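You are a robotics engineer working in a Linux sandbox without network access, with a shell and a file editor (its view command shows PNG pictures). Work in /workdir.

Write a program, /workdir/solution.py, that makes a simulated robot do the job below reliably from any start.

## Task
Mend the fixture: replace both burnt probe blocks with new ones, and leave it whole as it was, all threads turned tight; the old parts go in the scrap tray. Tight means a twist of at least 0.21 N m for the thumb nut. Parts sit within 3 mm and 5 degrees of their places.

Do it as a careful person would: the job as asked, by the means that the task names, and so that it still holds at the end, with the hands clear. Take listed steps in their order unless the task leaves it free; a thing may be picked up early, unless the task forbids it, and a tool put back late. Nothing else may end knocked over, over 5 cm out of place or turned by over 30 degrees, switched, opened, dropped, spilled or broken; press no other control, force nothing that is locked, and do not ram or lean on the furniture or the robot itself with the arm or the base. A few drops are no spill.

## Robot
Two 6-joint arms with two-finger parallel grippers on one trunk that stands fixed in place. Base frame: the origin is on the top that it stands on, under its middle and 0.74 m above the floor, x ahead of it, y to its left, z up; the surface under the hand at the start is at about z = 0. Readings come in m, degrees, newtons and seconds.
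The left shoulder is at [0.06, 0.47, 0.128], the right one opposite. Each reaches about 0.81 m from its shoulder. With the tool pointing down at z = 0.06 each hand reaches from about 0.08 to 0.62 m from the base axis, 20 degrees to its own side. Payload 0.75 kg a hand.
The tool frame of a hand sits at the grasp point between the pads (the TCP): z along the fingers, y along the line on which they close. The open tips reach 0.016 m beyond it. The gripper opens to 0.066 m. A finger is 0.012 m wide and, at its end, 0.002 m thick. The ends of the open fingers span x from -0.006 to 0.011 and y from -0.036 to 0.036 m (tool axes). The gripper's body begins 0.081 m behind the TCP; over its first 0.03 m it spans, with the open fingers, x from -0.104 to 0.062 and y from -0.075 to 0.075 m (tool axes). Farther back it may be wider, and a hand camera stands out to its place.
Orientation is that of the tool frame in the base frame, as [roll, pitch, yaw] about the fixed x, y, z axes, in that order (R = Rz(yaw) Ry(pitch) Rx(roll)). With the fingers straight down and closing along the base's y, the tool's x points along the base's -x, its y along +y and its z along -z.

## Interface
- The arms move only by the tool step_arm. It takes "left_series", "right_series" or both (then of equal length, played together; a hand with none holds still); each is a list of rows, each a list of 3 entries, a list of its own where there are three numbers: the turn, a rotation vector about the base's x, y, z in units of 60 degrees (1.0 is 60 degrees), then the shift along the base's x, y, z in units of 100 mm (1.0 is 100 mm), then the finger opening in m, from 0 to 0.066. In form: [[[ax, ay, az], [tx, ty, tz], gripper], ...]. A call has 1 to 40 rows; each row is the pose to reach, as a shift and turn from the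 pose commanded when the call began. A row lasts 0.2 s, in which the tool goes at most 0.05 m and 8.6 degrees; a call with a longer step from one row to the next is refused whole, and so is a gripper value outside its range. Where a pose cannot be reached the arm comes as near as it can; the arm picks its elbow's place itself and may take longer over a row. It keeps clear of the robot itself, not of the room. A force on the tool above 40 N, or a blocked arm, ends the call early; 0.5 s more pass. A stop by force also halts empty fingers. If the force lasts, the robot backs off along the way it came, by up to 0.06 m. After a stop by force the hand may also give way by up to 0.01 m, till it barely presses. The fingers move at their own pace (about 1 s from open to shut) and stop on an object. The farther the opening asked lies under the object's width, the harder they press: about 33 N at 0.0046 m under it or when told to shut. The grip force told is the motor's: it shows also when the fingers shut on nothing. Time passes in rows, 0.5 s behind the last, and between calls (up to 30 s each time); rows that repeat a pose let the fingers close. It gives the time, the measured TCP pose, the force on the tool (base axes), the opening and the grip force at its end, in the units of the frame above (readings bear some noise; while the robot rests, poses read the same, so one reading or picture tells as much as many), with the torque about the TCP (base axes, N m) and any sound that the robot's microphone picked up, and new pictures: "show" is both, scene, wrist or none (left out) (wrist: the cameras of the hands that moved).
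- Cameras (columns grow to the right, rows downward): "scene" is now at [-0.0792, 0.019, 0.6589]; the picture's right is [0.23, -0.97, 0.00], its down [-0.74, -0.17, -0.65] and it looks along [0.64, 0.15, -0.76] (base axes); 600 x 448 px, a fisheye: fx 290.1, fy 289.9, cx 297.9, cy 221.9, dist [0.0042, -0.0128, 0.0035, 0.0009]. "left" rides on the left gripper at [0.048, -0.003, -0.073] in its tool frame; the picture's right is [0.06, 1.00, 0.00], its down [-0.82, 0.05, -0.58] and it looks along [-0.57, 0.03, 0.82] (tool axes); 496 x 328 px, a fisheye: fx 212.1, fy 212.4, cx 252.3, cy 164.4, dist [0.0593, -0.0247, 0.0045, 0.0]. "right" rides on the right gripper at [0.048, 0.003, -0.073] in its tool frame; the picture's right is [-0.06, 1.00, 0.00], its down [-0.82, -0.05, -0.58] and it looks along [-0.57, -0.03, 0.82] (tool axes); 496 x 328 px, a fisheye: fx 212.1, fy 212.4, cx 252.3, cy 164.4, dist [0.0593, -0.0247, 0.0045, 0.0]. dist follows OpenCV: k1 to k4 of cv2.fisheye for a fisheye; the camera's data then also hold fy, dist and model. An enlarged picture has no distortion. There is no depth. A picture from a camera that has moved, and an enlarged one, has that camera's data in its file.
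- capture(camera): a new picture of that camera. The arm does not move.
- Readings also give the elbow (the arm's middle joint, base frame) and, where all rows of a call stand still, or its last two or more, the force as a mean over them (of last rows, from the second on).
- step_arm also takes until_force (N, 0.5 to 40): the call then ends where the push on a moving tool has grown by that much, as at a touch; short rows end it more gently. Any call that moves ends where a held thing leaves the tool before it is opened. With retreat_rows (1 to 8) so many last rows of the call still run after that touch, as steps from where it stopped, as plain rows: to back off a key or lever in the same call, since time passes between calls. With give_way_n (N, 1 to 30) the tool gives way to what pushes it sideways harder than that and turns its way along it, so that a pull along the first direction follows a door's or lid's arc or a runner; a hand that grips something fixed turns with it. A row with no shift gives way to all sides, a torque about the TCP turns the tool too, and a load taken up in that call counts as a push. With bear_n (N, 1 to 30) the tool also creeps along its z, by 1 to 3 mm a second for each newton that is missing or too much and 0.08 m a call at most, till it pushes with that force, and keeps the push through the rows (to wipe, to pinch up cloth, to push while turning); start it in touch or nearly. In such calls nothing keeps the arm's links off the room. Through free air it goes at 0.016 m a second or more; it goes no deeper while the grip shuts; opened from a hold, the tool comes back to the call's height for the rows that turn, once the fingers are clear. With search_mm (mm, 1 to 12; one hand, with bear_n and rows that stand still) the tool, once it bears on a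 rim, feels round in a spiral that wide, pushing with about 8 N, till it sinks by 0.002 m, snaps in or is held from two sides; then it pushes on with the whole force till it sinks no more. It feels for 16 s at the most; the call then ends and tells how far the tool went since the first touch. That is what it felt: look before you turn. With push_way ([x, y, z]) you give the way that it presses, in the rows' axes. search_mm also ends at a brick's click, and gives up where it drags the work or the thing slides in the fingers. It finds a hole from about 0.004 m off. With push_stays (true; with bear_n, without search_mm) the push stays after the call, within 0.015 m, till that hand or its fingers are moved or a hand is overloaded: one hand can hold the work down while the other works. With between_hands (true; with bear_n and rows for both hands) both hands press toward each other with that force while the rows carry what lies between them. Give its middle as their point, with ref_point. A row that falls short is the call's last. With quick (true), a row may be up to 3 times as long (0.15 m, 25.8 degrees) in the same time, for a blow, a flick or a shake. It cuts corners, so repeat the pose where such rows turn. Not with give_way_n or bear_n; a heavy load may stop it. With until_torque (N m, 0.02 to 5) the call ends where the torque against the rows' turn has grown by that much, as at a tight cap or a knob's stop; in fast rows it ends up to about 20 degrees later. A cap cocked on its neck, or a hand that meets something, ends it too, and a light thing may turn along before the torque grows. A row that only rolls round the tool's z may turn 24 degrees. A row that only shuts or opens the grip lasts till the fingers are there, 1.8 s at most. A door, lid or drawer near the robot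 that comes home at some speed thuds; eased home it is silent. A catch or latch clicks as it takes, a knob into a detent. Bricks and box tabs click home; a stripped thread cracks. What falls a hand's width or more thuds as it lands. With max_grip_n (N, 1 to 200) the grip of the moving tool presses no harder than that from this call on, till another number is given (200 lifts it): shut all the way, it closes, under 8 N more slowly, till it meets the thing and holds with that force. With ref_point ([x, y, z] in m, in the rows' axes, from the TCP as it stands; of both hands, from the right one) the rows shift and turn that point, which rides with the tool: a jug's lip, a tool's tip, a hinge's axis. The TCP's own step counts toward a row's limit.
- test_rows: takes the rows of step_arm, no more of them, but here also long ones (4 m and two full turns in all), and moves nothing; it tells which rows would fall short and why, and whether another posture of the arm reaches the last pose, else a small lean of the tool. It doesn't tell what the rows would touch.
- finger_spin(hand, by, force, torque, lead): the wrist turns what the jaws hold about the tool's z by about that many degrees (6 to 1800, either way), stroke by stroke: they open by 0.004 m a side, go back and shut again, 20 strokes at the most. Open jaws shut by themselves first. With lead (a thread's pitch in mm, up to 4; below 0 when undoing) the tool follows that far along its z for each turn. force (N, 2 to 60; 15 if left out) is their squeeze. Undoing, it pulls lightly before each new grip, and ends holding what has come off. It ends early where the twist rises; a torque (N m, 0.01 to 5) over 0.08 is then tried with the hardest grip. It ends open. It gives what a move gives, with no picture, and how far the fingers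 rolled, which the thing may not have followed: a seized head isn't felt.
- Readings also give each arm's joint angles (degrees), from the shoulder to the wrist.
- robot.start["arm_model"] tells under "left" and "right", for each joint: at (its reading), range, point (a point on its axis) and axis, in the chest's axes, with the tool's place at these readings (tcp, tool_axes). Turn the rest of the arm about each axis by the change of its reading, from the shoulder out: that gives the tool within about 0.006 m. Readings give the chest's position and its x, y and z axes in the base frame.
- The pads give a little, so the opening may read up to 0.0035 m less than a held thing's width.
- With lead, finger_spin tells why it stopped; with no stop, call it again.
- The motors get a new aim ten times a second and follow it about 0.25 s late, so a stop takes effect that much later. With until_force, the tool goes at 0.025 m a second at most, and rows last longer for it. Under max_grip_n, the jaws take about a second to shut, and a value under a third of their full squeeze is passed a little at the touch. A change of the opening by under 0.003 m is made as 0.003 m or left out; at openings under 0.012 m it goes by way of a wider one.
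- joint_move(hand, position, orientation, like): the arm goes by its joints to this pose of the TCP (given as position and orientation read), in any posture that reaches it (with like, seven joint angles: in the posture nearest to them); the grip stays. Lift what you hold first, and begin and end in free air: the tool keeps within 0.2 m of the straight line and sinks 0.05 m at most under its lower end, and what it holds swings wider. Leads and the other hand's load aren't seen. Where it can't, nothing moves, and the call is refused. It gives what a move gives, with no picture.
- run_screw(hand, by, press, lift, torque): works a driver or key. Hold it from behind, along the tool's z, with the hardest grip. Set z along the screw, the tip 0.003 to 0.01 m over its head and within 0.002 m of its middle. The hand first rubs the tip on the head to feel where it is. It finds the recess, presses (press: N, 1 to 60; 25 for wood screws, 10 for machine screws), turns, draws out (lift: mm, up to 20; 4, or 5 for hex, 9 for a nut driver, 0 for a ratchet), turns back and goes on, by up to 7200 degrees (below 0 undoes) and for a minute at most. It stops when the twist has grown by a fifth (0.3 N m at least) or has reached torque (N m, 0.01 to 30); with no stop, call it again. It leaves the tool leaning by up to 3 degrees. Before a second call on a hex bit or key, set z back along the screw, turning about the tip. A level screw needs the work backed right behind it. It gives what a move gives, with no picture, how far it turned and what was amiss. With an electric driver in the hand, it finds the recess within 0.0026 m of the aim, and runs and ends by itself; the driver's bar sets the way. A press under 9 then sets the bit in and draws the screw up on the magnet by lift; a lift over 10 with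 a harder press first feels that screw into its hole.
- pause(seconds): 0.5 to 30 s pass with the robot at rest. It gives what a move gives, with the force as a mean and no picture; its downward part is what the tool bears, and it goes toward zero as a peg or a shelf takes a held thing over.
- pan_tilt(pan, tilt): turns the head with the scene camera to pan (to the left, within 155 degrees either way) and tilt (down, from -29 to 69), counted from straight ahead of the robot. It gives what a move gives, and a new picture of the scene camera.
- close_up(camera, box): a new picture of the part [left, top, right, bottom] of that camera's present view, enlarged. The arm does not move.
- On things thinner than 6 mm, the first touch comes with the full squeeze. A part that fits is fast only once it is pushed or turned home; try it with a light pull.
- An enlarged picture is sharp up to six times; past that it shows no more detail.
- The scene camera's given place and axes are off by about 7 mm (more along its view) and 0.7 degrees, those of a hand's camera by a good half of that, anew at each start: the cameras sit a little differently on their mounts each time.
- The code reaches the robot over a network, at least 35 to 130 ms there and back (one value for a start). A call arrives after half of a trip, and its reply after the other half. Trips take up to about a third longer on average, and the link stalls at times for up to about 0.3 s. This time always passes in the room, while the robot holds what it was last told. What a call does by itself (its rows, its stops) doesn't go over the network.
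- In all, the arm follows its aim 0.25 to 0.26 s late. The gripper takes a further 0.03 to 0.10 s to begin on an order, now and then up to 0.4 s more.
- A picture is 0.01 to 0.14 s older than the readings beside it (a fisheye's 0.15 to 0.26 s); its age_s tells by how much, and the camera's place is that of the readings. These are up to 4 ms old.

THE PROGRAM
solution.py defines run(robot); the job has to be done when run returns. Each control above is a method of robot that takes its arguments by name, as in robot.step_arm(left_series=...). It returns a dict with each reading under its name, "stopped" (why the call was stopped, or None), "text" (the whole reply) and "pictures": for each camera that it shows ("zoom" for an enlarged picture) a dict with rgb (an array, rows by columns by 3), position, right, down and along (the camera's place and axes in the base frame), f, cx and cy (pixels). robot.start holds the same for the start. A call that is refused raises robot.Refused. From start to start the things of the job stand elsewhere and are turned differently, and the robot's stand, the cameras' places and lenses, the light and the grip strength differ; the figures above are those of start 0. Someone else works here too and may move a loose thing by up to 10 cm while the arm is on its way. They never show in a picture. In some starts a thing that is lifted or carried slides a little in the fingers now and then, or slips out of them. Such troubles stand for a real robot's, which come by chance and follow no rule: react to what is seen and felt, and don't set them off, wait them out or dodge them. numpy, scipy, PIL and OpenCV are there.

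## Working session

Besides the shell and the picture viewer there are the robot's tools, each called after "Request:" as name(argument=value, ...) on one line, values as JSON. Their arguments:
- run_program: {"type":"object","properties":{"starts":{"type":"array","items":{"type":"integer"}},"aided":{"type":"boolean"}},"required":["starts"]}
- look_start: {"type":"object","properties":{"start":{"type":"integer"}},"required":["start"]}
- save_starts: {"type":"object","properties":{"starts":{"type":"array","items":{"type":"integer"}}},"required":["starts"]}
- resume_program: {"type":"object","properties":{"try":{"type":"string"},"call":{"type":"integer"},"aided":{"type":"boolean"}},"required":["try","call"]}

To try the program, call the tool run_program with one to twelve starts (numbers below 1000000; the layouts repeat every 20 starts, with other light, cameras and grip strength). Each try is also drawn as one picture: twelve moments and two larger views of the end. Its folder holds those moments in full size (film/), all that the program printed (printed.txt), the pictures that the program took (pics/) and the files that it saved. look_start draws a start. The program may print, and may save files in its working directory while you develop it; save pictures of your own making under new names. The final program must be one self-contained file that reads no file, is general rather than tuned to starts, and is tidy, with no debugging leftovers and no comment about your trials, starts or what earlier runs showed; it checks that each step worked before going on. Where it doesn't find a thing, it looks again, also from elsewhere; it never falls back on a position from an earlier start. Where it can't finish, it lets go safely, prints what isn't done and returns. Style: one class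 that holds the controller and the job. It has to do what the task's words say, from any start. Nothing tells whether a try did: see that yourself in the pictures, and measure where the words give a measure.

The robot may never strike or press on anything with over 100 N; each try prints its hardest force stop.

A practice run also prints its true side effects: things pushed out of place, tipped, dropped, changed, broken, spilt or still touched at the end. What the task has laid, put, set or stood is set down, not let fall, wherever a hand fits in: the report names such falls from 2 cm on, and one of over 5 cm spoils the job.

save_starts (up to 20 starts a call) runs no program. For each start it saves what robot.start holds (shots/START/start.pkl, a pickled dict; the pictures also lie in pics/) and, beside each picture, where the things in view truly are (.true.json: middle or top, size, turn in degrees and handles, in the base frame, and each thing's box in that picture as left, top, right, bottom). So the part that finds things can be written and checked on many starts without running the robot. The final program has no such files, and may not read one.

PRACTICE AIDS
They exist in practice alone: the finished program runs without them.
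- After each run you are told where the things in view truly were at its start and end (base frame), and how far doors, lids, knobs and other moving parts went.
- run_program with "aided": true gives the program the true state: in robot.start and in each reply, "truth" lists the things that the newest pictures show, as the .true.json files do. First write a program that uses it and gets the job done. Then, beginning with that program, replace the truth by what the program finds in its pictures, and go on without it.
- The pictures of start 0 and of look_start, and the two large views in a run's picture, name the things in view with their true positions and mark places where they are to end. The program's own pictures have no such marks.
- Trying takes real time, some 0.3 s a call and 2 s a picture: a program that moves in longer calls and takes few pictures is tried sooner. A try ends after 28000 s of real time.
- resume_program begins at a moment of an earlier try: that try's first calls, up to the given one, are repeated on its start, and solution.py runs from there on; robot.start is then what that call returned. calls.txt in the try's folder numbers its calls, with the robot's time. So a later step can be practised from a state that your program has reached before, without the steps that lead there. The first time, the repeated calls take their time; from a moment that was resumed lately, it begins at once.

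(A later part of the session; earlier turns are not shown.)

```bash
cd /workdir; cat dev/b_robot.py
```

```text
# ----------------------------------------------------------------------------------------- the job

JOINTS = [0, 1, 3, 4, 5, 6]       # those of the seven readings that move
SIDE = {"left": 1, "right": -1}
WIDE = [98, 0, 398, 300]          # the part of a hand camera's view that holds the work
TRAVEL = 0.13                     # height of the TCP between places
STRETCH = 0.602                   # the most from shoulder to wrist
REACH = 0.565                     # of an upright tool at TRAVEL, from the arm's foot
ASKEW = 4                         # degrees of lean from which a part doesn't count as standing
SWINGS = np.linspace(-50, 34, 11)                 # degrees by which the tool can be swung just over the mat
GAZES = ((0, 58), (20, 50), (-20, 50), (0, 40))   # pan and tilt of the head
LOW, HIGH = -168, 162             # the wrist's angles at the ends of a stroke
LEAD = PITCH * (HIGH - LOW) / 360
TWIST = 0.38                      # N m at the wrist for a tight nut, with room for friction and noise


class Trouble(Exception):
    """A step didn't work out."""


class FixtureRepair:
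    """The controller of both arms, and the job."""

    def __init__(self, robot):
        self.robot = robot
        self.state = robot.start
        self.lens = dict(robot.start["pictures"])
        self.random = np.random.default_rng(0)
        self.hands = {}
        for hand in SIDE:
            model = robot.start["arm_model"][hand]
            chest = np.array(robot.start["chest position"])
            axes = np.array(model["axis"])[JOINTS]
            limits = np.radians(model["range"])[JOINTS]
            limits[2], limits[4, 0] = (0.35, 2.65), 0.3  # elbow and wrist are kept from straightening or folding
            u, _, v = np.linalg.svd(np.array(model["tool_axes"]).T)
            self.hands[hand] = dict(
                axes=axes / norm(axes, axis=1)[:, None], points=np.array(model["point"])[JOINTS] + chest,
                zero=np.radians(model["at"])[JOINTS], limits=limits, home=pose(model["tcp"] + chest, u @ v),
                mount=inv(self.reading(hand)) @ camera_pose(self.lens[hand]),
                errors=np.zeros(9), sightings=[], local=np.eye(4), rest=self.reading(hand), doubt=np.inf,
                sag=np.zeros(3), opening=0.066, part=None, grasp=None)
        self.head = np.eye(4)
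        self.fixture = self.mat = self.headroom = None
        self.scrap_tray, self.block_tray = (dict(tray, pose=None, seen=True) for tray in (SCRAP_TRAY, BLOCK_TRAY))
        self.parts = []
        self.snags = []  # spots on which a part couldn't be set down
        self.to_do = ["take the nuts and plates off", "put the burnt blocks in the scrap tray",
                      "fit the new blocks", "put the plates back", "screw the nuts down tight"]

    # -- readings and kinematics

    def call(self, control, **arguments):
        try:
            reply = getattr(self.robot, control)(**arguments)
        except self.robot.Refused as refusal:
            raise Trouble(str(refusal)) from None
        if "left_position" in reply:
            self.state = reply
        return reply

    def reading(self, hand):
        axes = Rotation.from_euler("xyz", self.state[hand + "_orientation"], degrees=True).as_matrix()
        return pose(self.state[hand + "_position"], axes)

    def joints(self, hand):
        return np.radians(self.state[hand + "_joint angles"])[JOINTS]

    def wrist(self, hand):
        """The last joint's angle, counted about the tool's z."""
        arm = self.hands[hand]
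        return np.degrees(self.joints(hand)[5]) * np.sign(arm["axes"][5] @ arm["home"][:3, 2])

    def width(self, hand):
        return self.state[hand + "_grip_width"]

    def chain(self, hand, q):
        """The tool's pose and its Jacobian at these joint angles."""
        arm = self.hands[hand]
        T, axes, points = np.eye(4), [], []
        for axis, point, angle in zip(arm["axes"], arm["points"], q - arm["zero"]):
            axes.append(T[:3, :3] @ axis)
            points.append(apply(T, point))
            turn = cv2.Rodrigues(axis * angle)[0]
            T = T @ pose(point - turn @ point, turn)
        T = T @ arm["home"]
        return T, np.c_[np.cross(axes, T[:3, 3] - points), axes].T

    def corrected(self, hand, q, reading, errors):
        """Where the tool truly is, given six joint offsets and three of the arm's foot."""
        return pose(errors[6:]) @ self.chain(hand, q + errors[:6])[0] @ inv(self.chain(hand, q)[0]) @ reading

    def tool(self, hand):
        arm = self.hands[hand]
        return arm["local"] @ self.corrected(hand, self.joints(hand), self.reading(hand), arm["errors"])

    def solve(self, hand, target):
        """The joint readings that bring the tool to the target, and how far it stays short."""
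        arm = self.hands[hand]
        goal = pose(-arm["errors"][6:]) @ inv(arm["local"]) @ target
        x, y = goal[:2, 3] - arm["points"][0, :2]
        azimuth = np.degrees(np.arctan2(y, x))
        roll = wrap(heading(goal) - azimuth) * SIDE[hand]
        q = np.radians([-SIDE[hand] * azimuth, 10, 90, 0, 80, roll])
        for _ in range(30):
            T, J = self.chain(hand, q + arm["errors"][:6])
            miss = gap(goal, T)
            if norm(miss) < 1e-5:
                break
            q = q + np.clip(np.linalg.solve(J.T @ J + 1e-5 * np.eye(6), J.T @ miss), -0.3, 0.3)
            q = np.clip(q, *arm["limits"].T)
        return q, norm(miss)

    def reaches(self, hand, G):
        """Whether the tool can take a pose, and the one from which it comes down to it."""
        return all(self.solve(hand, P)[1] < 0.001 for P in (G, at_height(G @ shift(z=-0.035), TRAVEL)))

    def radius(self, hand, T):
        return norm(T[:2, 3] - self.hands[hand]["points"][0, :2])

    def nearer(self, T):
        return min(SIDE, key=lambda hand: self.radius(hand, T) + 0.002 * SIDE[hand])

    # -- motion

    def play(self, hand, steps, **options):
        """Run rows of shifts and turns; those that would overstretch the arm are drawn in.

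        rest follows where the tool would be without friction; doubt tells how unsure that has become.
        """
        arm, steps = self.hands[hand], np.array(steps, float)
        for v in steps:
            x, y, z = apply(moved(arm["rest"], v), (0, 0, -HAND)) - arm["points"][1]
            v[:2] -= np.array([x, y]) * max(1 - np.sqrt(STRETCH ** 2 - z ** 2) / np.hypot(x, y), 0)
        rows = [[(v[3:] / np.radians(60)).tolist(), (v[:3] * 10).tolist(), arm["opening"]] for v in steps]
        reply = self.call("step_arm", **{hand + "_series": rows}, **options)
        short = "out of reach" in reply["text"]
        arm["rest"] = moved(arm["rest"], steps[-1])
        arm["doubt"] += (norm(steps[-1, :3]) / 0.04) ** 2 + (norm(steps[-1, 3:]) / 0.2) ** 2
        if reply["stopped"] or short:
            arm["rest"] = shift(z=-0.02 * self.radius(hand, self.reading(hand))) @ self.reading(hand)
            arm["doubt"] = np.inf
        if arm["part"] and not self.holds(hand, arm["part"]):
            raise Trouble(f"the {arm['part']['kind']} left the fingers")
        if short or (reply["stopped"] and not options):
            raise Trouble(reply["stopped"] or "a pose is out of reach")
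        return reply

    def way_to(self, hand, target):
        """The shift and turn that the command needs for the tool to reach the target."""
        q, _ = self.solve(hand, target)
        goal = self.chain(hand, q)[0] @ inv(self.chain(hand, self.joints(hand))[0]) @ self.reading(hand)
        return gap(goal, self.hands[hand]["rest"])

    def glide(self, hand, target, pace):
        """Go straight to the target; friction leaves the tool some millimetres off."""
        way = self.way_to(hand, target)
        n = int(np.ceil(max(norm(way[:3]) / pace, np.degrees(norm(way[3:])) / 7, 1)))
        share = np.cumsum(np.r_[0.4, np.ones(n - 1), 0.6])
        share = share / share[-1]
        for first in range(0, len(share), 40):
            done = share[first - 1] if first else 0
            self.play(hand, np.outer(share[first:first + 40] - done, way))

    def detour(self, hand, start, end):
        """How far the middle of a way has to be put aside, to keep it clear of tall things."""
        if self.headroom is None:
            return np.zeros(2)
        offsets = grid(span(0.2, 0.02), span(0.2, 0.02))
        vias, k = (start + end) / 2 + offsets, np.linspace(0, 1, 12)[:, None, None]
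        cost = 0.15 * norm(offsets, axis=1) + (norm(vias - self.hands[hand]["points"][0, :2], axis=1) > REACH)
        for point in (start, end):
            nearness = np.maximum(0.13 - on_map(self.headroom, vias + k * (point - vias)), 0) / 0.02
            cost += norm(point - vias, axis=1) * (1 + (nearness ** 2).mean(0))
        return offsets[cost.argmin()]

    def move(self, hand, target, pace=0.03):
        """Go to the target, in two legs where something is in the way or the wrist turns far."""
        now = self.tool(hand)
        change = np.degrees(self.solve(hand, target)[0] - self.joints(hand))
        turn = SIDE[hand] * (change[5] - change[0])
        aside = self.detour(hand, now[:2, 3], target[:2, 3]) if distance(now, target) > 0.05 else np.zeros(2)
        if abs(turn) + abs(pitch(now)) + abs(pitch(target)) > 150 or aside.any():
            halfway = shift(*aside) @ pose((now[:3, 3] + target[:3, 3]) / 2)
            self.glide(hand, halfway @ spin(heading(now) + turn / 2) @ DOWN, pace)
        self.glide(hand, target, pace)

    def dither(self, hand, path, sizes):
        """Follow a path while all joints swing to and fro, which frees them of their friction."""
        load = np.interp(self.radius(hand, self.reading(hand)), [0.3, 0.55], [0, 1])
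        degrees = [0.25, 0.55 + 0.45 * load, -0.7 - 0.25 * load, -0.4, 0.5, 0.3]
        wave = self.chain(hand, self.joints(hand))[1] @ np.radians(degrees)
        self.play(hand, path + np.outer(sizes * (-1) ** np.arange(len(sizes)), wave))

    def shake(self, hand, way, pace=0.004, fade=15):
        """A short, exact move."""
        n = int(np.clip(np.ceil(max(norm(way[:3]) / pace, np.degrees(norm(way[3:])) / 3)), 1, 24))
        sizes = np.r_[np.full(n, 2.0), np.linspace(2.2, 0.3, fade), 0]
        self.dither(hand, np.outer(np.minimum(np.arange(1, len(sizes) + 1) / n, 1), way), sizes)

    def settle(self, hand, target, across=0.001, height=0.002, pace=0.004):
        """Bring the tool to a nearby target, to within the given bounds or till it touches something."""
        arm = self.hands[hand]
        for slack in (1, 1, 1.2, 1.5, 2, 3):
            self.shake(hand, self.way_to(hand, target), pace)
            if self.state[hand + "_wrist_force"][2] > 6:
                if norm(gap(target, self.tool(hand))[:3]) > 0.005:
                    raise Trouble("something is in the hand's way")
                return self.lift(hand, self.lag(hand) / 2, 1)
            arm["doubt"] = max(1 / (1 + 1 / arm["doubt"]), 0.4)
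            arm["rest"] = moved(arm["rest"], arm["doubt"] * gap(self.reading(hand), arm["rest"]))
            miss = gap(target, self.tool(hand)) / slack
            if norm(miss[:2]) < across and abs(miss[2]) < height and norm(miss[3:]) < np.radians(0.6):
                return
        if norm(miss[:3]) > 0.002:
            raise Trouble("the hand doesn't get to its aim")

    def roll(self, hand, angle, opening=None, rise=0.0, pace=22, **options):
        """Set the fingers, then turn the last joint to an angle, and no other joint with it."""
        arm = self.hands[hand]
        degrees = angle - self.wrist(hand)
        n = int(np.ceil(abs(degrees) / pace + 1e-6))
        share = np.arange(1 if opening is None else 0, n + 1) / n
        arm["opening"] = arm["opening"] if opening is None else opening
        axis = arm["rest"][:3, 2] + arm["sag"]
        rest = shift(z=rise) @ arm["rest"] @ spin(degrees)
        reply = self.play(hand, np.outer(share, np.r_[0, 0, rise, axis / norm(axis) * np.radians(degrees)]), **options)
        if not reply["stopped"]:
            arm["rest"] = rest
        return reply

    def learn_sag(self, hand, angle):
        """Roll in free air; the tool's wobble tells how far it hangs off its commanded axis."""
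        arm = self.hands[hand]
        before, degrees = self.reading(hand), angle - self.wrist(hand)
        arm["sag"] = np.zeros(3)
        self.roll(hand, angle)
        wobble = complex(*(self.reading(hand)[:3, 2] - before[:3, 2])[:2])
        off = wobble / (np.exp(-1j * np.radians(degrees)) - 1)
        arm["sag"] = np.clip([off.real, off.imag, 0], -0.04, 0.04)
        arm["rest"] = self.reading(hand)

    def grip(self, hand, opening):
        self.hands[hand]["opening"] = opening
        for _ in range(3):
            before = self.width(hand)
            self.play(hand, np.zeros((1, 6)))
            if abs(self.width(hand) - opening) < 0.0015 or abs(self.width(hand) - before) < 0.0005:
                break
            if opening == 0 and self.state[hand + "_finger_force"] > 15:
                break

    def lift(self, hand, height, rows):
        self.play(hand, np.outer(np.arange(1, rows + 1) / rows, [0, 0, height, 0, 0, 0]))

    def rise(self, hand, z=TRAVEL):
        for _ in range(3):
            now = self.tool(hand)
            if now[2, 3] > z - 0.004:
                break
            self.lift(hand, min(z - now[2, 3] + 0.004, 0.2), 6)

    def go(self, hand, target):
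        """Travel to a pose in free air, by way of a safe height."""
        self.rise(hand)
        if norm(gap(target, self.tool(hand))[:2]) > 0.02 and target[2, 3] < TRAVEL - 0.005:
            self.move(hand, at_height(target, TRAVEL))
        self.move(hand, target)

    def park(self, hand, turn=0):
        spot = shift(0.32, 0.46 * SIDE[hand], 0.29) @ spin(turn) @ DOWN
        if turn or norm(gap(spot, self.tool(hand))[:3]) > 0.03:
            self.rise(hand, 0.17)
            self.move(hand, spot, 0.04)

    def use(self, hand):
        """Get the other hand out of this one's way."""
        self.park("left" if hand == "right" else "right")

    # -- seeing

    def from_hand(self, hand, picture):
        """A picture of the hand's camera with that camera's true pose, and the things that block its view."""
        arm, tool = self.hands[hand], self.tool(hand)
        screens = placed(gripper(self.width(hand)), tool)
        held = placed(arm["part"]["solids"], tool @ arm["grasp"]) if arm["part"] else []
        return dict(picture, camera=tool @ arm["mount"], screens=screens + held, fingers=screens)

    def hand_view(self, hand):
        return self.from_hand(hand, self.call("close_up", camera=hand, box=WIDE)["pictures"]["zoom"])

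    def scene_view(self, gaze):
        if norm(np.subtract(self.state["head pan, tilt"], gaze)) > 2:
            self.call("pan_tilt", pan=gaze[0], tilt=gaze[1])
        picture = self.lens["scene"] = self.call("capture", camera="scene")["pictures"]["scene"]
        return dict(picture, camera=self.head @ camera_pose(picture), screens=[])

    def scene_detail(self, point, radius):
        """An enlarged part of the scene camera's view, round a point."""
        lens = self.lens["scene"]
        local = apply(inv(self.head @ camera_pose(lens)), point)
        half = np.clip(lens["f"] * radius / norm(local), 40, 150)
        middle = np.clip(project(lens, local), half, np.array(lens["rgb"].shape[1::-1]) - half)
        box = [int(v) for v in np.r_[middle - half, middle + half]]
        picture = self.call("close_up", camera="scene", box=box)["pictures"]["zoom"]
        return dict(picture, camera=self.head @ camera_pose(picture), screens=[])

    def calibrate_camera(self, hand):
        """Find where the hand's camera sits, from the outlines of the fingers at two openings."""
        arm, steps = self.hands[hand], span(0.013, 0.001)
        candidates = twists(grid(steps, steps, steps, [0], [0], [0]))
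        for turn in (0, -60, -110, 40):  # each has another background
            self.park(hand, turn * SIDE[hand])
            sights = []
            for opening, box in ((0.03, [168, 70, 338, 240]), (0.066, [138, 40, 368, 270])):
                self.grip(hand, opening)
                picture = self.call("close_up", camera=hand, box=box)["pictures"]["zoom"]
                sights.append((dict(picture, camera=arm["mount"], screens=[]), finger_tips(self.width(hand))))
            scores = sum(outline_scores(view, tips, np.eye(4), candidates) for view, tips in sights)
            found = fit(sights, np.eye(4), spread(6, 0.25), candidates[scores.argmax()], 10, 0.001)
            if found.share > 0.7:
                arm["mount"] = inv(found.pose) @ arm["mount"]
                return
        raise Trouble("the fingers can't be made out")

    def stack(self, but=None):
        """The parts that are on the fixture, in its frame."""
        return [solid for part in self.parts if part["fitted"] and part is not but
                for solid in placed(part["solids"], shift(z=part["raised"]) @ part["place"])]

    def sight_fixture(self, hand, view):
        """Measure the true pose of the hand against the fixture; improve the arm's model and the view by it."""
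        arm, tool = self.hands[hand], self.tool(hand)
        solids = BASE + self.stack()
        fits = [fit([(view, solids)], self.fixture, spread(2, 0.6))] if len(arm["sightings"]) > 1 else []
        if not fits or fits[0].share < 0.75:
            turns = twists(np.radians(grid([0], [0], [0], span(16, 2), span(16, 2), span(9, 3))))
            candidates = view["camera"] @ turns @ inv(view["camera"]) @ self.fixture
            guess = candidates[outline_scores(view, solids, self.fixture, candidates, 4).argmax()]
            fits.append(fit([(view, solids)], self.fixture, spread(15, 6), guess, 24))
        T, share, _, information = best(fits)
        if share < 0.6:
            return False
        T = fit([(view, BASE + unseen(self.stack()))], T, spread(1, 0.3), reach=3).pose  # the parts have some play
        true = self.fixture @ inv(T) @ tool
        covariance = inv(information + np.diag(spread(20, 8) ** -2.0)) + np.diag(spread(0.3, 0.12) ** 2)
        arm["sightings"].append((self.joints(hand), self.reading(hand), true, np.linalg.cholesky(inv(covariance)).T))
        self.refit_arm(hand)
        arm["local"] = true @ inv(self.corrected(hand, self.joints(hand), self.reading(hand), arm["errors"]))
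        view.update(self.from_hand(hand, view))
        return True

    def refit_arm(self, hand):
        arm = self.hands[hand]
        sigma = np.r_[np.radians([2, 1, 1, 6, 2.5, 4]), 0.006, 0.006, 0.003]
        sightings = arm["sightings"][:3] + arm["sightings"][3:][-7:]

        def misses(errors):
            out = [errors / sigma]
            for q, reading, true, weight in sightings:
                miss = true @ inv(self.corrected(hand, q, reading, errors))
                out.append(weight @ untwist(inv(self.fixture) @ miss @ self.fixture))
            return np.concatenate(out)

        arm["errors"] = least_squares(misses, arm["errors"], x_scale=sigma, loss="soft_l1", max_nfev=8).x

    def find_fixture(self):
        """Find the fixture with the scene camera, and correct that camera's pose by it."""
        solids = BASE + self.stack()
        nearby = twists(grid(span(0.02, 0.004), span(0.02, 0.004), [0], [0], [0], np.radians(span(6, 3))))
        for gaze in GAZES:
            view = self.scene_view(gaze)
            guesses = []
            for T in patches(view, "blue", 0.067, (0.035, 0.11), (0.1, 0.24)):
                scores = outline_scores(view, solids, T, T @ nearby, 1.0)
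                guesses.append((scores.max(), T @ nearby[scores.argmax()]))
            for _, guess in sorted(guesses, key=lambda g: -g[0])[:2]:
                view = self.scene_detail(apply(guess, (0, 0, 0.04)), 0.14)
                T, share = fit([(view, solids)], guess, spread([20, 20, 8], [0.7, 0.7, 10]), reach=24)[:2]
                if share > 0.65:
                    ray = T[:3, 3] - view["camera"][:3, 3]
                    self.fixture = at_height(pose(-0.3 * ray * T[2, 3] / ray[2]) @ level(T), 0)
                    self.head = self.fixture @ inv(T)
                    return
        raise Trouble("the fixture isn't in sight")

    def calibrate_arm(self, hand):
        """Look at the fixture from three poses, or more where it can't be made out."""
        side = SIDE[hand]
        self.use(hand)
        for x, y, z, turn in ((0, 0.11, 0.19, -90), (0, 0.14, 0.14, -65), (0, 0.07, 0.135, -90),
                              (0.02, 0.15, 0.2, -100), (0, 0.1, 0.16, -80)):
            self.move(hand, self.fixture @ shift(x, side * y, z) @ spin(side * turn) @ DOWN)
            self.sight_fixture(hand, self.hand_view(hand))
            if len(self.hands[hand]["sightings"]) > 2:
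                return
        raise Trouble("the fixture can't be made out from the hand")
```

```bash
cd /workdir; sed -n 1,400p dev/c_job.py
```

```text
    def survey(self, gaze=GAZES[0]):
        """With both hands out of the way, map the bare mat, the trays, and how far off tall things are."""
        for hand in SIDE:
            self.park(hand)
        view = self.scene_view(gaze)
        self.mat = cv2.medianBlur((hue_map(plan_view(view, 0), "green") > 0.4).astype(np.uint8), 5)
        if self.headroom is None:  # what is tall hides the mat right up to the map's border
            labels = cv2.connectedComponents(1 - np.pad(self.mat, 1))[1]
            self.headroom = cv2.distanceTransform(np.uint8(labels != labels[0, 0]), cv2.DIST_L2, 5)[1:-1, 1:-1] * CELL
        for tray in (self.scrap_tray, self.block_tray):
            sides = np.array(tray["size"][:2])
            for T in patches(view, tray["hue"], 0.8 * tray["size"][2], sides - 0.015, sides + 0.035):
                if distance(T, self.fixture) > 0.1:
                    tray["pose"] = T
        return view

    def find_trays(self):
        for gaze in GAZES:
            self.survey(gaze)
            if self.block_tray["pose"] is not None and self.scrap_tray["pose"] is not None:
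                return
        raise Trouble("a tray isn't in sight")

    def loose_parts(self, but):
        return [part for part in self.parts if part["seen"] and part is not but]

    def free_spots(self, part, hands):
        """Places on the bare mat where these hands can handle the part; those near the fixture come first."""
        taken = 1 - self.mat
        mark(taken, self.fixture, rect(0.13, 0.25))
        for other in self.loose_parts(part):
            mark(taken, level(other["pose"]), rect(other["size"][0] + 0.01, other["size"][1] + 0.01))
        half = max(part["size"][1] / 2 - 0.023, 0)
        room = cv2.distanceTransform(1 - taken, cv2.DIST_L2, 5) * CELL
        room = cv2.erode(room, np.ones((1, 2 * int(half / CELL) + 1), np.uint8))
        radii = [norm(MAP - self.hands[hand]["points"][0, :2], axis=2) for hand in hands]
        most, least = np.max(radii, 0), np.min(radii, 0)
        cost = (norm(MAP - self.fixture[:2, 3], axis=2) + 6 * np.maximum(0.06 - room, 0)
                + 4 * np.maximum(0.14 - self.headroom, 0) + 2 * ((room < 0.042) | (self.headroom < 0.1))
                + 3 * np.maximum(most - 0.5, 0) + 6 * np.maximum(0.29 - least, 0))
        for snag in self.snags:
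            cost += norm(MAP - snag[:2, 3], axis=2) < 0.06
        if len(hands) == 1:  # the middle strip is kept for what goes from hand to hand
            cost += 5 * np.maximum(0.1 + half - SIDE[hands[0]] * MAP[..., 1], 0)
        cost[(room < part["size"][0] / 2 + 0.01) | (self.headroom < 0.085) | (most > REACH) | (least < 0.24)] = np.inf
        spots = []
        while len(spots) < 50 and np.isfinite(cost.min()):
            spots.append(shift(*MAP[np.unravel_index(cost.argmin(), cost.shape)]))
            cost[norm(MAP - spots[-1][:2, 3], axis=2) < 0.025] = np.inf
        return spots

    def sight_held(self, hand, view):
        """Measure how the held part sits in the fingers: it may have slid or swung."""
        arm = self.hands[hand]
        tips = self.tool(hand) @ TIPS
        sights = [(dict(view, screens=view["fingers"]), placed(arm["part"]["solids"], inv(TIPS) @ arm["grasp"]))]
        sigma = spread([2, 0.6, 3], [0.7, 4, 8 if arm["part"]["kind"] == "nut" else 2])
        found = fit(sights, tips, sigma, reach=8, step=0.002)
        if found.share < 0.85:
            guesses = tips @ twists(grid(span(0.012, 0.002), [0], span(0.009, 0.0015), [0],
                                         np.radians(span(24, 4)), [0]))
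            guesses = [*guesses[outline_scores(*sights[0], tips, guesses).argsort()[:-40:-5]],
                       tips @ shift(z=0.003), tips @ shift(z=0.006)]
            other = best(fit(sights, T, sigma, reach=8, step=0.002) for T in guesses)
            found = other if other.share > found.share + 0.03 else found
        if found.share >= 0.55:
            arm["grasp"] = TIPS @ inv(tips) @ found.pose @ inv(TIPS) @ arm["grasp"]
            view.update(self.from_hand(hand, view))

    def sight_seated(self, view, part):
        """Whether a part is at its place on the fixture; notes how far it stands above its seat."""
        seat, solids = self.seat(part), part["solids"]
        view = dict(view, screens=view["screens"] + placed(BASE[1:2] + self.stack(part), self.fixture))
        turns = np.radians(span(12, 6)) if part["kind"] == "nut" else [0]
        guesses = seat @ twists(grid([0], [0], np.arange(0, part["entry"] - part["seat"], 0.001), [0], [0], turns))
        guess = guesses[outline_scores(view, solids, seat, guesses, 1.5).argmax()]
        T, share = fit([(view, solids)], guess, spread([0.7, 0.7, 3], [2, 0.7, 3]), reach=8, step=0.002)[:2]
        least = 0.75 if "plate" in part["kind"] else 0.55  # a plate that hangs askew still fits at one end
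        if share < least or distance(T, seat) > 0.003 or (part["kind"] == "nut" and wrong_way_up(view, T)):
            return False
        part.update(fitted=True, raised=max(T[2, 3] - seat[2, 3], 0), seen=False)
        return True

    def sight_loose(self, view, part, guess, wide=False):
        """Fit a thing that lies much as guessed."""
        view = dict(view, screens=view["screens"] + placed(BASE[:1], self.fixture))
        for reach, step, turn, blur in ((0.018, 0.003, 8, 4.0), (0.003, 0.001, 3, 1.5))[not wide:]:
            steps = twists(grid(span(reach, step), span(reach, step), [0], [0], [0], np.radians(span(3 * turn, turn))))
            guesses = pose(guess[:3, 3]) @ steps @ pose(axes=guess[:3, :3])
            guess = guesses[outline_scores(view, part["solids"], guess, guesses, blur).argmax()]
        askew = ASKEW if "plate" in part["kind"] else 2 * ASKEW  # the lean of small things is hard to tell
        slack = 1.2 if abs(wrap(lean(guess), 180)) < askew else 5
        sights, sigma = [(view, part["solids"])], spread(4, [slack, slack, 8])
        found = fit(sights, guess, sigma, reach=8, step=0.002)
        if part["kind"] == "nut" and wrong_way_up(view, found.pose):
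            found = fit(sights, found.pose @ FLIP, sigma, reach=8, step=0.002)
        return found._replace(pose=level(found.pose)) if lean(found.pose) < askew else found

    def search_view(self, view, part, near):
        """Look for a loose thing as it last lay, then wherever its colour shows; notes its pose."""
        twins = [p for p in self.parts if p is not part and p["kind"] == part["kind"] and (p["seen"] or p["fitted"])]
        known = [solid for p in twins if p["fitted"] for solid in placed(p["solids"], self.seat(p))]
        view = dict(view, screens=view["screens"] + in_front(view, known))

        def wanted(T):
            return distance(T, near) < 0.17 and all(distance(T, self.where(twin)) > 0.018 for twin in twins)

        def fits():
            if part["seen"]:
                yield [self.sight_loose(view, part, part["pose"], True)]
            for upright, T in match_silhouettes(view, part, wanted):
                yield [self.sight_loose(view, part, level(upright)), self.sight_loose(view, part, T)]

        found = []
        for some in fits():
            found += [f for f in some
                      if f.share > 0.66 and f.merit > 0.3 and wanted(f.pose) and self.rests(part, f.pose)]
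            if any(f.share > 0.8 and f.merit > 0.45 for f in found):
                break
        if found:
            T = max(found, key=lambda f: f.merit + 0.04 * (lean(f.pose) < ASKEW)).pose
            part.update(pose=T, seen=True, fitted=False)
        return bool(found)

    def rests(self, part, T):
        """Whether a thing at this pose would lie on something, and not in it."""
        points = apply(T, corners(part["solids"]))
        highest = 0.09 if distance(T, self.fixture) < 0.13 else 0.032
        sunk = clearance(points, placed(BASE[:1], self.fixture)) < -0.006
        return -0.012 < points[:, 2].min() < highest and not sunk and (lean(T) < 130 or part["kind"] == "nut")

    def look_at(self, hand, T, z=0.15):
        """A view from the hand of the surroundings of a place, taken clear of tall things."""
        radius = self.radius(hand, T)
        radius = np.clip(radius - 0.06, np.clip(radius, 0.22, 0.27), 0.52)
        outward = pose((*self.hands[hand]["points"][0, :2], z)) @ spin(self.bearing(hand, T))
        while radius > 0.27 and on_map(self.headroom, apply(outward, (radius, 0, 0))) < 0.1:
            radius -= 0.01
        self.use(hand)
        self.go(hand, outward @ shift(radius) @ DOWN)
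        return self.hand_view(hand)

    def likely_spots(self, part):
        """Where to look for a part: where it was, then wherever the scene camera shows its colour."""
        last, size = self.where(part), np.sort(part["size"])
        yield last
        aside = mark(np.uint8(self.headroom < 0.006), self.fixture, rect(0.13, 0.25)) == 0
        for gaze in GAZES[:3]:
            found = patches(self.survey(gaze), part["hue"], 0.01, size[[0, 2]] / 2, 1.4 * size[1:] + 0.03, aside)
            found = [T for T in found if all(distance(T, other["pose"]) > 0.015 for other in self.loose_parts(part))]
            yield from sorted(found, key=lambda T: distance(T, last))[:3] + [self.fixture, last]

    def look_for(self, part):
        """Find a part anew; no two looks are from quite the same place."""
        for spot in self.likely_spots(part):
            hand = self.nearer(spot)
            if self.radius(hand, spot) < REACH + 0.08:
                self.hands[hand]["opening"] = 0.066
                view = self.look_at(hand, shift(*self.random.normal(0, 0.01, 2)) @ spot,
                                    max(spot[2, 3] + 0.06, self.random.uniform(0.14, 0.18)))
                if distance(spot, self.fixture) < 0.15 and self.sight_fixture(hand, view):
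                    if self.sight_seated(view, part):
                        return
                if self.search_view(view, part, spot):
                    return
        raise Trouble(f"the {part['kind']} isn't in sight")

    def find_burnt(self):
        """Tell the two burnt blocks from the good one by their dark tops."""
        blocks = [part for part in self.parts if part["kind"] == "block"]
        tops = grid([-0.0155, -0.0135, 0.0135, 0.0155], span(0.008, 0.004), [0.018])
        for hand, z in ((self.nearer(self.fixture), 0.15), ("left", 0.17), ("right", 0.17)):
            view = self.look_at(hand, self.fixture, z)
            if self.sight_fixture(hand, view):
                spots = [project(view, apply(inv(view["camera"]) @ self.seat(block), tops)) for block in blocks]
                light = np.median(pixels(view["rgb"], np.array(spots)), axis=(1, 2))
                kinds = ["burnt block" if own < 0.65 * max(light) else "block" for own in light]
                if kinds.count("burnt block") == 2:
                    for block, kind in zip(blocks, kinds):
                        block.update(KINDS[kind], kind=kind)
                    return [block for block in blocks if block["kind"] == "burnt block"]
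        raise Trouble("two burnt blocks can't be made out")

    # -- choosing grasps

    def add_part(self, kind, y, T=None):
        """Note a part that belongs at y on the fixture: one that is there, or a loose one near T."""
        self.parts.append(dict(KINDS[kind], kind=kind, place=shift(0, y, KINDS[kind]["seat"]),
                               fitted=T is None, raised=0.0, pose=T, seen=False))
        return self.parts[-1]

    def seat(self, part):
        return self.fixture @ part["place"]

    def where(self, part):
        return shift(z=part["raised"]) @ self.seat(part) if part["fitted"] else part["pose"]

    def bearing(self, hand, T):
        return np.degrees(np.arctan2(*(T[:2, 3] - self.hands[hand]["points"][0, :2])[::-1]))

    def easy_heading(self, hand, part, T):
        return self.bearing(hand, T) if part["kind"] == "nut" else -90 * SIDE[hand]

    def grasp_pose(self, hand, part, T, goal=None):
        """The tool's pose for the plain grip on a part that stands at T; for far blocks it is swung outward."""
        far = max(self.radius(hand, T), self.radius(hand, T if goal is None else goal))
        angle = np.interp(far, [0.53, 0.61], [0, 17]) if "block" in part["kind"] else 0.0
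        easy = self.easy_heading(hand, part, T)
        turn = easy + wrap(heading(T) + 90 - easy, part["period"])
        tips = pose(T[:3, 3] + [0, 0, part["hold"]]) @ spin(turn) @ DOWN @ swing(-angle)
        return tips @ (shift(z=-TIP) if part["kind"] == "nut" else inv(TIPS))

    def handy(self, hand, T):
        """A pose for the held part: T, turned in a way that makes no odds to the part but suits the arm."""
        part = self.hands[hand]["part"]
        turn = wrap(self.easy_heading(hand, part, T) - heading(self.carry_pose(hand, T)))
        return T @ spin(turn - wrap(turn, part["period"]))

    def carry_pose(self, hand, T):
        """The tool's pose that brings the held part to T."""
        return T @ inv(self.hands[hand]["grasp"])

    def landing_pose(self, hand, T):
        """The tool's pose that rests the held part on the place of T, or the finger tips if they reach lower.

        The part is turned like T, as far as the tool can swing.
        """
        part, grasp, G = self.hands[hand]["part"], self.hands[hand]["grasp"], self.carry_pose(hand, T)
        G = G @ swing(np.clip(pitch(G), SWINGS[0], SWINGS[-1]) - pitch(G))
        G = self.carry_pose(hand, resting(part["solids"], G @ grasp, T[:3, 3]))
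        return shift(z=max(T[2, 3] - apply(G, hull_points(part["opening"]))[:, 2].min(), 0)) @ G

    def near_tall(self, G, opening):
        return on_map(self.headroom, apply(G, hull_points(opening))).min() < 0.015

    def obstacles(self, part, loose=True):
        solids = placed(BASE + self.stack(part), self.fixture)
        for tray in (self.scrap_tray, self.block_tray):
            solids += placed(walls(*tray["size"]), tray["pose"])
        for other in self.loose_parts(part) if loose else []:
            solids += placed(other["solids"], other["pose"])
        return solids

    def odd_grasps(self, hand, part):
        """Grips on a part however it lies, as (cost, tool pose, opening); those that can right it cost least."""
        T = part["pose"]
        middle, easy = apply(T, part["solids"][0]["middle"]), self.bearing(hand, T)
        floor = min(apply(T, corners(part["solids"]))[:, 2].min(), TRAY_FLOOR)
        for turn in range(0, 360, {"nut": 30, "block": 90, "burnt block": 90}.get(part["kind"], 180)):
            line = (T @ spin(turn))[:3, 0]
            if abs(line[2]) > 0.6:
                continue
            down = (line[2] * line - [0, 0, 1]) / np.sqrt(1 - line[2] ** 2)
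            square = pose(middle, np.c_[np.cross(line, down), line, down])
            awkward = 30 * abs(line[2]) + 0.1 * abs(wrap(heading(square) - easy))
            opening = min(part["size"][int(turn % 180 == 90)] + 0.014, 0.066)
            for angle, depth in grid(SWINGS, [0.006, 0.0035, 0.001, -0.0015]):
                G = square @ swing(angle) @ shift(z=depth) @ inv(TIPS)
                need = pitch(inv(T) @ G)
                left = abs(need - np.clip(need, SWINGS[0], SWINGS[-1]))
                if apply(G, hull_points(opening))[:, 2].min() > floor:
                    yield awkward + 1.5 * left + 0.3 * abs(need) + 0.2 * abs(angle) - 2000 * depth, G, opening

    def choose_grasp(self, hand, part, goal):
        """The tool's pose and opening for a loose part, and whether that is the plain grip; None without room."""
        solids = self.obstacles(part)
        G = self.grasp_pose(hand, part, part["pose"], goal)
        if lean(part["pose"]) < ASKEW and finger_room(G, part["opening"], solids) > 0.001:
            if self.solve(hand, shift(z=-0.003) @ G)[1] < 0.0005:
                return G, part["opening"], True
        ranked = []
        for cost, G, opening in self.odd_grasps(hand, part):
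            spare = finger_room(G, opening, solids)
            if spare > (0.001 if "plate" in part["kind"] else -0.003):
                ranked.append((cost + 8000 * max(0.004 - spare, 0) + 200 * self.near_tall(G, opening), G, opening))
        for _, G, opening in sorted(ranked, key=lambda entry: entry[0]):
            if self.reaches(hand, G):
                return G, opening, False
        return None

    def choose_landing(self, hand, spots):
        """How the held part is to come down, on the first of some spots where the hand has room.

        One that is held askew is brought as nearly upright as the tool can be swung; where that
        leaves it on its side, there has to be room for the next grip, which swings the other way.
        """
        part, grasp = self.hands[hand]["part"], self.hands[hand]["grasp"]
        need, opening, solids = pitch(inv(grasp)), part["opening"], self.obstacles(part)
        for T in (self.handy(hand, spot) for spot in spots if abs(need) < 20):
            if finger_room(self.landing_pose(hand, T), opening, solids) > 0.003:
                return T
        for angle in sorted(SWINGS, key=lambda a: abs(a - need)):
            swings = [0, SWINGS[1 if need > 0 else -2] - angle] if abs(need - angle) > 45 else [0]
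            for spot, turn in product(spots, range(-90, 270, 180 if "plate" in part["kind"] else 30)):
                T = spot @ pose(axes=(spin(turn) @ DOWN @ swing(angle) @ grasp)[:3, :3])
                tips = self.landing_pose(hand, T) @ TIPS
                if all(not self.near_tall(G, opening) and finger_room(G, opening, solids) > 0.006
                       and self.reaches(hand, G) for G in (tips @ swing(a) @ inv(TIPS) for a in swings)):
                    return T
        raise Trouble(f"there is no room for the {part['kind']}")

    # -- handling

    def holds(self, hand, part):
        fits = any(-0.006 < self.width(hand) - size < 0.003 for size in part["size"][:2])
        return fits and self.state[hand + "_finger_force"] > 8

    def take_hold(self, hand, part, T):
        """Shut the fingers on the part at T; they bring it square and into their middle."""
        self.grip(hand, 0.0)
        if not self.holds(hand, part):
            raise Trouble(f"the fingers missed the {part['kind']}")
        grasp, middle = inv(self.tool(hand)) @ T, part["solids"][0]["middle"]
        line = grasp[1, :3]
        k = abs(line[:2]).argmax()
        turn = np.cross(np.eye(3)[k] * np.sign(line[k]), line) / np.sinc(np.arccos(min(abs(line[k]), 1)) / np.pi)
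        grasp = grasp @ twist(np.r_[middle, turn]) @ pose(-middle)
        grasp[1, 3] -= apply(grasp, middle)[1]
        self.hands[hand].update(part=part, grasp=grasp)
        part.update(fitted=False, pose=T, seen=False)

    def let_go(self, hand, part):
        """Ease off any push, open the fingers and lift them clear."""
        self.lift(hand, max(self.lag(hand), 0), 1)
        self.hands[hand]["part"] = None
        self.grip(hand, part["opening"])
        self.lift(hand, 0.035, 6)

    def lag(self, hand):
        """How far something keeps the tool above the place where it would hang."""
        return gap(self.reading(hand), self.hands[hand]["rest"])[2]

    def touch(self, hand):
        """The lag that tells a touch from friction; nearer its foot the arm is stiffer."""
        return 0.008 * self.radius(hand, self.reading(hand))

    def sink(self, hand, depth):
        self.shake(hand, np.r_[0, 0, -depth, 0, 0, 0], 0.002, 8)

    def lower(self, hand, target):
        """Go down in short steps till the tool meets something; gives how far it is above the target."""
        for _ in range(10):
            left = gap(self.tool(hand), target)[2]
            if self.lag(hand) > self.touch(hand) or left < -0.012:
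                break
            self.sink(hand, np.interp(left, [0, 0.003], [1.5, 2.2]) * self.touch(hand) - self.lag(hand))
        return gap(self.tool(hand), target)[2]

    def feel(self, hand, first, turn):
        """Press lightly and slide to and fro in four directions, till what is held drops into its place."""
        k = np.arange(1, 37)
        angle = np.radians(first + 45 * ((k - 1) // 8))
        slide = 0.003 * np.sin(k * np.pi / 4) * (k <= 32)
        path = np.zeros((36, 6))
        path[:, 0], path[:, 1] = slide * np.cos(angle), slide * np.sin(angle)
        path[:, 2] = self.lag(hand) - 1.3 * self.touch(hand)
        path[:, 5] = np.radians(turn) * np.sin(k * np.pi / 16) * (k <= 32)
        self.dither(hand, path, np.r_[np.full(28, 2.0), np.linspace(2, 0, 8)])

    def insert(self, hand, target):
        """Work the held part down to the target, feeling round where it catches."""
        for first, turn in ((0, 0), (22, 1.3), (45, -1.3)):
            if self.lower(hand, target) < 0.0025:
                return
            self.feel(hand, first, turn)
        self.lower(hand, target)

    def set_down(self, hand, spots):
        """Set the held part down on one of some spots; if askew, it tips onto its nearest face as it is let go."""
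        arm, T = self.hands[hand], self.choose_landing(hand, spots)
        part = arm["part"]
        self.go(hand, shift(z=0.045) @ self.landing_pose(hand, T))
        self.sight_held(hand, self.hand_view(hand))
        target = self.landing_pose(hand, T)
        self.snags.append(T)
        self.settle(hand, shift(z=0.011) @ target, 0.003, 0.004, pace=0.008)
        if self.lower(hand, target) > 0.009:
            raise Trouble(f"something is in the way of the {part['kind']}")
        self.snags.pop()
        G = self.tool(hand)
        x, y, _ = apply(G @ arm["grasp"], part["solids"][0]["middle"])
        tipped = G @ swing(wrap(pitch(inv(arm["grasp"])) - pitch(G), 90)) @ arm["grasp"]
        part.update(pose=resting(part["solids"], tipped, (x, y, T[2, 3])), seen=True)
        self.let_go(hand, part)

    def way_out(self, hand, plate):
        """The shortest slide that frees a plate for the fingers; other parts are pushed only if they must be."""
        flat = at_height(level(plate["pose"]), 0)
        face = apply(flat, grid(span(0.027, 0.009), span(0.088, 0.008), [0.002]))
        G = self.grasp_pose(hand, plate, flat)
        for solids in (self.obstacles(plate), self.obstacles(plate, loose=False)):
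            gaps = [min(clearance(face, [solid]), 0.004) - 0.002 for solid in solids]
            for way in sorted(grid(span(0.12, 0.01), span(0.12, 0.01), [0]), key=norm)[5:]:
                if (0.22 < self.radius(hand, pose(way) @ G) < REACH and clearance(face + way, solids) > 0.005
                        and finger_room(pose(way) @ G, plate["opening"], solids) > 0.008):
                    swept = np.concatenate([face + k * way for k in np.arange(0.1, 1, 0.1)])
                    if all(clearance(swept, [solid]) >= least for solid, least in zip(solids, gaps)):
                        return way
        raise Trouble(f"the {plate['kind']} is hemmed in")
```

```bash
cd /workdir; sed -n 401,900p dev/c_job.py
```

```text
    def drag(self, hand, plate):
        """Hook the shut fingers into a plate's middle window and draw it into the open."""
        T, way = plate["pose"], self.way_out(hand, plate)
        hook = self.grasp_pose(hand, plate, pose(apply(T, (0, 0, 0.006)) - [0, 0, 0.006]) @ spin(heading(T)))
        self.hands[hand]["opening"] = 0.0
        self.go(hand, shift(z=0.04) @ hook)
        self.settle(hand, shift(z=0.018) @ hook, 0.002, 0.003, pace=0.008)
        self.lower(hand, hook)
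        self.shake(hand, np.r_[way[:2] * (1 + 0.007 / norm(way)), -max(T[2, 3], 0), 0, 0, 0])
        self.lift(hand, 0.045, 8)
        plate["pose"] = at_height(pose(way) @ level(T), 0)
        self.survey()

    def pick_up(self, hand, part, goal):
        """Lift a loose part that is to go to the goal; gives whether the grip is the plain one."""
        arm = self.hands[hand]
        for _ in range(3):
            arm["opening"] = 0.066
            T = part["pose"]
            self.go(hand, at_height(self.grasp_pose(hand, part, T, goal), 0.11 + 0.7 * T[2, 3]))
            if not self.search_view(self.hand_view(hand), part, T):
                raise Trouble(f"the {part['kind']} isn't where it was")
            choice = self.choose_grasp(hand, part, goal)
            if choice or "plate" not in part["kind"] or part["pose"][2, 3] > 0.03:
                break
            self.drag(hand, part)
        if not choice:
            raise Trouble(f"the fingers have no room at the {part['kind']}")
        G, arm["opening"], plain = choice
        self.go(hand, G @ shift(z=-0.035))
        self.settle(hand, G @ shift(z=-0.019), 0.002, 0.003, pace=0.008)
        T, share = self.sight_loose(self.hand_view(hand), part, part["pose"])[:2]
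        if share < 0.6 or abs(lean(T) - lean(part["pose"])) > 45:
            raise Trouble(f"the {part['kind']} isn't where it was")
        self.settle(hand, T @ inv(part["pose"]) @ G, 0.0012, 0.0012)
        if plain and "plate" in part["kind"]:  # the tips go right down to the mat
            self.sink(hand, 0.0025)
        self.take_hold(hand, part, T)
        self.lift(hand, 0.04, 8)
        return plain

    def reach_seat(self, hand, part, deeper=0.0):
        """Bring the open fingers round a part that is on the fixture."""
        G = self.grasp_pose(hand, part, self.where(part))
        self.hands[hand]["opening"] = part["opening"]
        self.go(hand, at_height(G, max(0.115, G[2, 3] + 0.03)))
        self.sight_fixture(hand, self.hand_view(hand))
        self.settle(hand, shift(z=part["size"][2] - part["hold"] + 0.006) @ G, 0.0015, 0.003, pace=0.008)
        if not self.sight_fixture(hand, self.hand_view(hand)):
            raise Trouble("the fixture can't be made out")
        self.settle(hand, shift(z=-deeper) @ G, 0.001, 0.0012)
        return G

    def take_off(self, hand, part):
        """Lift a plate or a block off the fixture."""
        self.reach_seat(hand, part, 0.0025 * ("plate" in part["kind"]))
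        self.take_hold(hand, part, self.where(part))
        self.lift(hand, part["entry"] + 0.017 - part["seat"], 16)

    def put_on(self, hand, part):
        """Lower the held part into its place; it is let go only when it has got there."""
        arm = self.hands[hand]
        home = self.handy(hand, at_height(self.seat(part), part["stop"]))
        above = shift(z=part["entry"] + 0.006 - part["stop"])
        self.go(hand, at_height(self.carry_pose(hand, home), TRAVEL))
        self.sight_held(hand, self.hand_view(hand))
        for _ in range(3):
            if abs(pitch(self.carry_pose(hand, home))) > 24:
                raise Trouble(f"the {part['kind']} has swung in the fingers")
            self.settle(hand, shift(z=0.004) @ above @ self.carry_pose(hand, home), 0.002, 0.003, pace=0.006)
            view = self.hand_view(hand)
            self.sight_held(hand, view)
            if "plate" not in part["kind"]:  # a plate hides the base
                self.sight_fixture(hand, view)
            self.settle(hand, above @ self.carry_pose(hand, home), 0.0005, 0.0025)
            self.insert(hand, self.carry_pose(hand, home))
            self.sight_held(hand, self.hand_view(hand))
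            if gap(self.tool(hand) @ arm["grasp"], home)[2] < 0.003:
                part.update(fitted=True, raised=part["stop"] - part["seat"])
                return self.let_go(hand, part)
            self.lift(hand, self.way_to(hand, above @ self.carry_pose(hand, home))[2], 10)
        raise Trouble(f"the {part['kind']} doesn't go into its place")

    def check_seat(self, hand, part, height):
        """See that a part is at its place, no higher than this."""
        view = self.hand_view(hand)
        if not (self.sight_fixture(hand, view) and self.sight_seated(view, part)):
            raise Trouble(f"the {part['kind']} isn't seen at its place")
        if part["seat"] + part["raised"] > height + 0.003:
            raise Trouble(f"the {part['kind']} stands too high")

    # -- the nuts

    def straddle(self, hand, nut, angle):
        """Put the open fingers round a nut on its stud, with the wrist at the start of a stroke."""
        G = self.reach_seat(hand, nut)
        self.learn_sag(hand, angle)
        self.settle(hand, pose(G[:3, 3]) @ spin(heading(self.tool(hand))) @ DOWN, 0.0007, 0.0012)

    def roll_back(self, hand, nut, angle):
        """Open the fingers and turn them round the nut, keeping them at its height."""
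        tool = self.tool(hand)
        target = at_height(tool, self.grasp_pose(hand, nut, self.where(nut))[2, 3])
        rise = self.way_to(hand, target)[2] + gap(target, tool)[2] / 2
        self.roll(hand, angle, nut["opening"], np.clip(rise, -0.002, 0.005))

    def unscrew(self, hand, nut):
        """Turn a nut off its stud stroke by stroke; a light pull tells when it is free."""
        self.straddle(hand, nut, HIGH)
        for _ in range(14):
            self.roll_back(hand, nut, HIGH)
            self.roll(hand, LOW, 0.0, LEAD)
            if not self.holds(hand, nut):
                raise Trouble("the fingers missed the nut")
            nut["raised"] = min(nut["raised"] + LEAD, 0.008)
            if nut["raised"] > 0.007:
                before = self.tool(hand)
                self.shake(hand, np.r_[0, 0, 0.008, 0, 0, 0])
                lifted = gap(self.tool(hand), before)[2]
                if lifted > 0.003:
                    self.take_hold(hand, nut, shift(z=lifted) @ self.where(nut))
                    self.rise(hand)
                    self.roll(hand, 0)
                    return
                self.sink(hand, 0.008)
        raise Trouble("a nut doesn't come off")

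    def tighten(self, hand, nut):
        """Turn a nut on in small steps till the wrist bears the full twist; gives whether it does."""
        self.let_go(hand, nut)
        self.straddle(hand, nut, LOW)
        self.grip(hand, 0.0)
        for _ in range(24):
            self.roll(hand, self.wrist(hand) + 3)
            if not self.holds(hand, nut):
                raise Trouble("the nut slipped out of the fingers")
            torques = [self.state[hand + "_wrist_torque"][2]]
            while len(torques) < 4 and np.mean(torques) > TWIST - 0.04:
                torques.append(self.call("pause", seconds=0.5)[hand + "_wrist_torque"][2])
            if np.mean(torques) > TWIST:
                return True
        return False

    # -- the steps of the job

    def fetch(self, part, goal=None):
        """Get a part into a hand that reaches the goal, by way of the mat if need be; gives that hand."""
        reach = REACH + 0.03 * ("block" in part["kind"])
        for _ in range(6):
            T = self.where(part)
            to = T if goal is None else goal
            if max(self.radius(self.nearer(P), P) for P in (T, to)) > reach:
                raise Trouble(f"the {part['kind']} or its goal is out of reach")
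            hand = min(SIDE, key=lambda h: max(self.radius(h, T), self.radius(h, to)) + 0.002 * SIDE[h])
            if self.radius(hand, T) > reach or lean(T) > ASKEW:
                hand = self.nearer(T)
            direct, plain = self.radius(hand, to) <= reach, True
            self.use(hand)
            if not part["fitted"]:
                plain = self.pick_up(hand, part, to if direct else T)
            elif part["kind"] == "nut":
                self.unscrew(hand, part)
            else:
                self.take_off(hand, part)
            if direct and (plain or part["kind"] == "burnt block"):
                return hand
            self.set_down(hand, self.free_spots(part, [hand] if direct or lean(T) > ASKEW else SIDE))
        raise Trouble(f"the {part['kind']} can't be stood up")

    def set_aside(self, part):
        """Take a nut or a plate off, and lay it on the mat."""
        self.survey()
        hand = self.fetch(part)
        self.set_down(hand, self.free_spots(part, [hand]))
        if not self.search_view(self.hand_view(hand), part, part["pose"]):
            raise Trouble(f"the {part['kind']} isn't seen where it was set down")

    def scrap(self, block):
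        """Stand a burnt block in its half of the scrap tray."""
        tray = self.scrap_tray
        self.survey()
        if not self.scrapped(block):
            hand = self.fetch(block, tray["pose"])
            if not any(self.search_view(self.look_at(hand, tray["pose"], z), tray, tray["pose"]) for z in (0.15, 0.2)):
                raise Trouble("the scrap tray isn't where it was")
            spots = [level(tray["pose"] @ shift(0, y, TRAY_FLOOR)) for y in (-0.03, 0.03)]
            others = [p["pose"] for p in self.loose_parts(block) if p["kind"] == block["kind"]] or [self.fixture]
            self.set_down(hand, [max(spots, key=lambda T: min(distance(T, P) for P in others))])
        view = self.look_at(self.nearer(tray["pose"]), tray["pose"])
        if not (self.search_view(view, tray, tray["pose"]) and self.search_view(view, block, block["pose"])
                and self.scrapped(block)):
            raise Trouble("the burnt block isn't seen in the scrap tray")

    def scrapped(self, block):
        x, y, z = apply(inv(self.scrap_tray["pose"]) @ self.where(block), block["solids"][0]["middle"])
        return not block["fitted"] and abs(x) < 0.042 and abs(y) < 0.057 and z < 0.028

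    def put_back(self, part):
        if not part["fitted"] or part["seat"] + part["raised"] > part["stop"] + 0.003:
            self.survey()
            hand = self.fetch(part, self.seat(part))
            self.put_on(hand, part)
            self.check_seat(hand, part, part["stop"])

    def screw_down(self, nut):
        """Put a nut on its stud, run it down till it meets the plate, and tighten it."""
        self.put_back(nut)
        hand = self.nearer(self.seat(nut))
        self.use(hand)
        self.straddle(hand, nut, LOW)
        for stroke in range(11):
            self.roll_back(hand, nut, LOW)
            push = 0.003 * (stroke == 0)
            reply = self.roll(hand, HIGH, 0.0, -LEAD - push, 22 if nut["raised"] > 0.003 else 11, until_torque=0.12)
            nut["raised"] = max(nut["raised"] - LEAD, 0)
            if reply["stopped"] and self.tighten(hand, nut):
                self.let_go(hand, nut)
                self.roll(hand, 0)
                return self.check_seat(hand, nut, nut["seat"] - 0.001)
        raise Trouble("a nut doesn't take its thread")

    def free_hands(self):
        """Draw both hands back from the work, and stand what they still hold on the mat."""
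        for hand, arm in self.hands.items():
            part = arm["part"]
            if part and not self.holds(hand, part):
                part["pose"] = at_height(level(self.tool(hand) @ arm["grasp"]), 0)
                arm["part"] = part = None
            if not part and self.width(hand) > 0.004:
                self.grip(hand, min(self.width(hand) + 0.014, 0.066))
            if self.tool(hand)[2, 3] < TRAVEL - 0.01:  # slowly at first, in case the fingers are caught
                self.lift(hand, 0.036, 12)
                self.rise(hand)
            if part:
                self.set_down(hand, self.free_spots(part, [hand]))
            self.grip(hand, 0.066)
            if abs(self.wrist(hand)) > 100:
                self.roll(hand, 0)

    def attempt(self, step, *parts, tries=8):
        """Do a step; after any trouble free the hands, find the step's parts anew and do it again."""
        for count in range(tries):
            try:
                if count:
                    self.free_hands()
                    for part in parts:
                        self.look_for(part)
                return step(*parts)
            except Trouble as trouble:
                print(f"Trouble: {trouble}.")
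        raise Trouble(f"a step failed {tries} times")

    def get_ready(self):
        for hand in SIDE:
            self.calibrate_camera(hand)
        self.find_fixture()
        self.find_trays()
        for hand in SIDE:
            self.calibrate_arm(hand)

    def mend(self):
        """Do the job, and keep the list of what is still to do."""
        nuts = [self.add_part("nut", y) for y in STUDS]
        plates = [self.add_part(kind, 0) for kind in ("nest plate", "guide plate")]
        for y in POCKETS:
            block = self.add_part("block", y)
            block["solids"] = unseen(block["solids"])  # its colour isn't known yet
        self.attempt(self.get_ready, tries=3)
        for part in nuts + plates:
            self.attempt(self.set_aside, part)
        self.to_do.pop(0)
        burnt = self.attempt(self.find_burnt, tries=3)
        for block in burnt:
            self.attempt(self.scrap, block)
        self.to_do.pop(0)
        for block in burnt[::-1]:
            new = self.add_part("block", block["place"][1, 3], at_height(self.block_tray["pose"], TRAY_FLOOR))
            self.attempt(self.put_back, new)
        self.to_do.pop(0)
        for plate in plates[::-1]:
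            self.attempt(self.put_back, plate)
        self.to_do.pop(0)
        for nut in nuts:
            self.attempt(self.screw_down, nut)
        self.to_do.pop(0)

    def run(self):
        try:
            self.mend()
            print("The fixture is mended.")
        except Trouble as trouble:
            print(f"Giving up: {trouble}. Not done: {'; '.join(self.to_do)}.")
        for _ in range(3):
            try:
                self.free_hands()
                for hand in SIDE:
                    self.park(hand)
                return
            except Trouble as trouble:
                print(f"Trouble in clearing the hands: {trouble}.")


def run(robot):
    FixtureRepair(robot).run()
```

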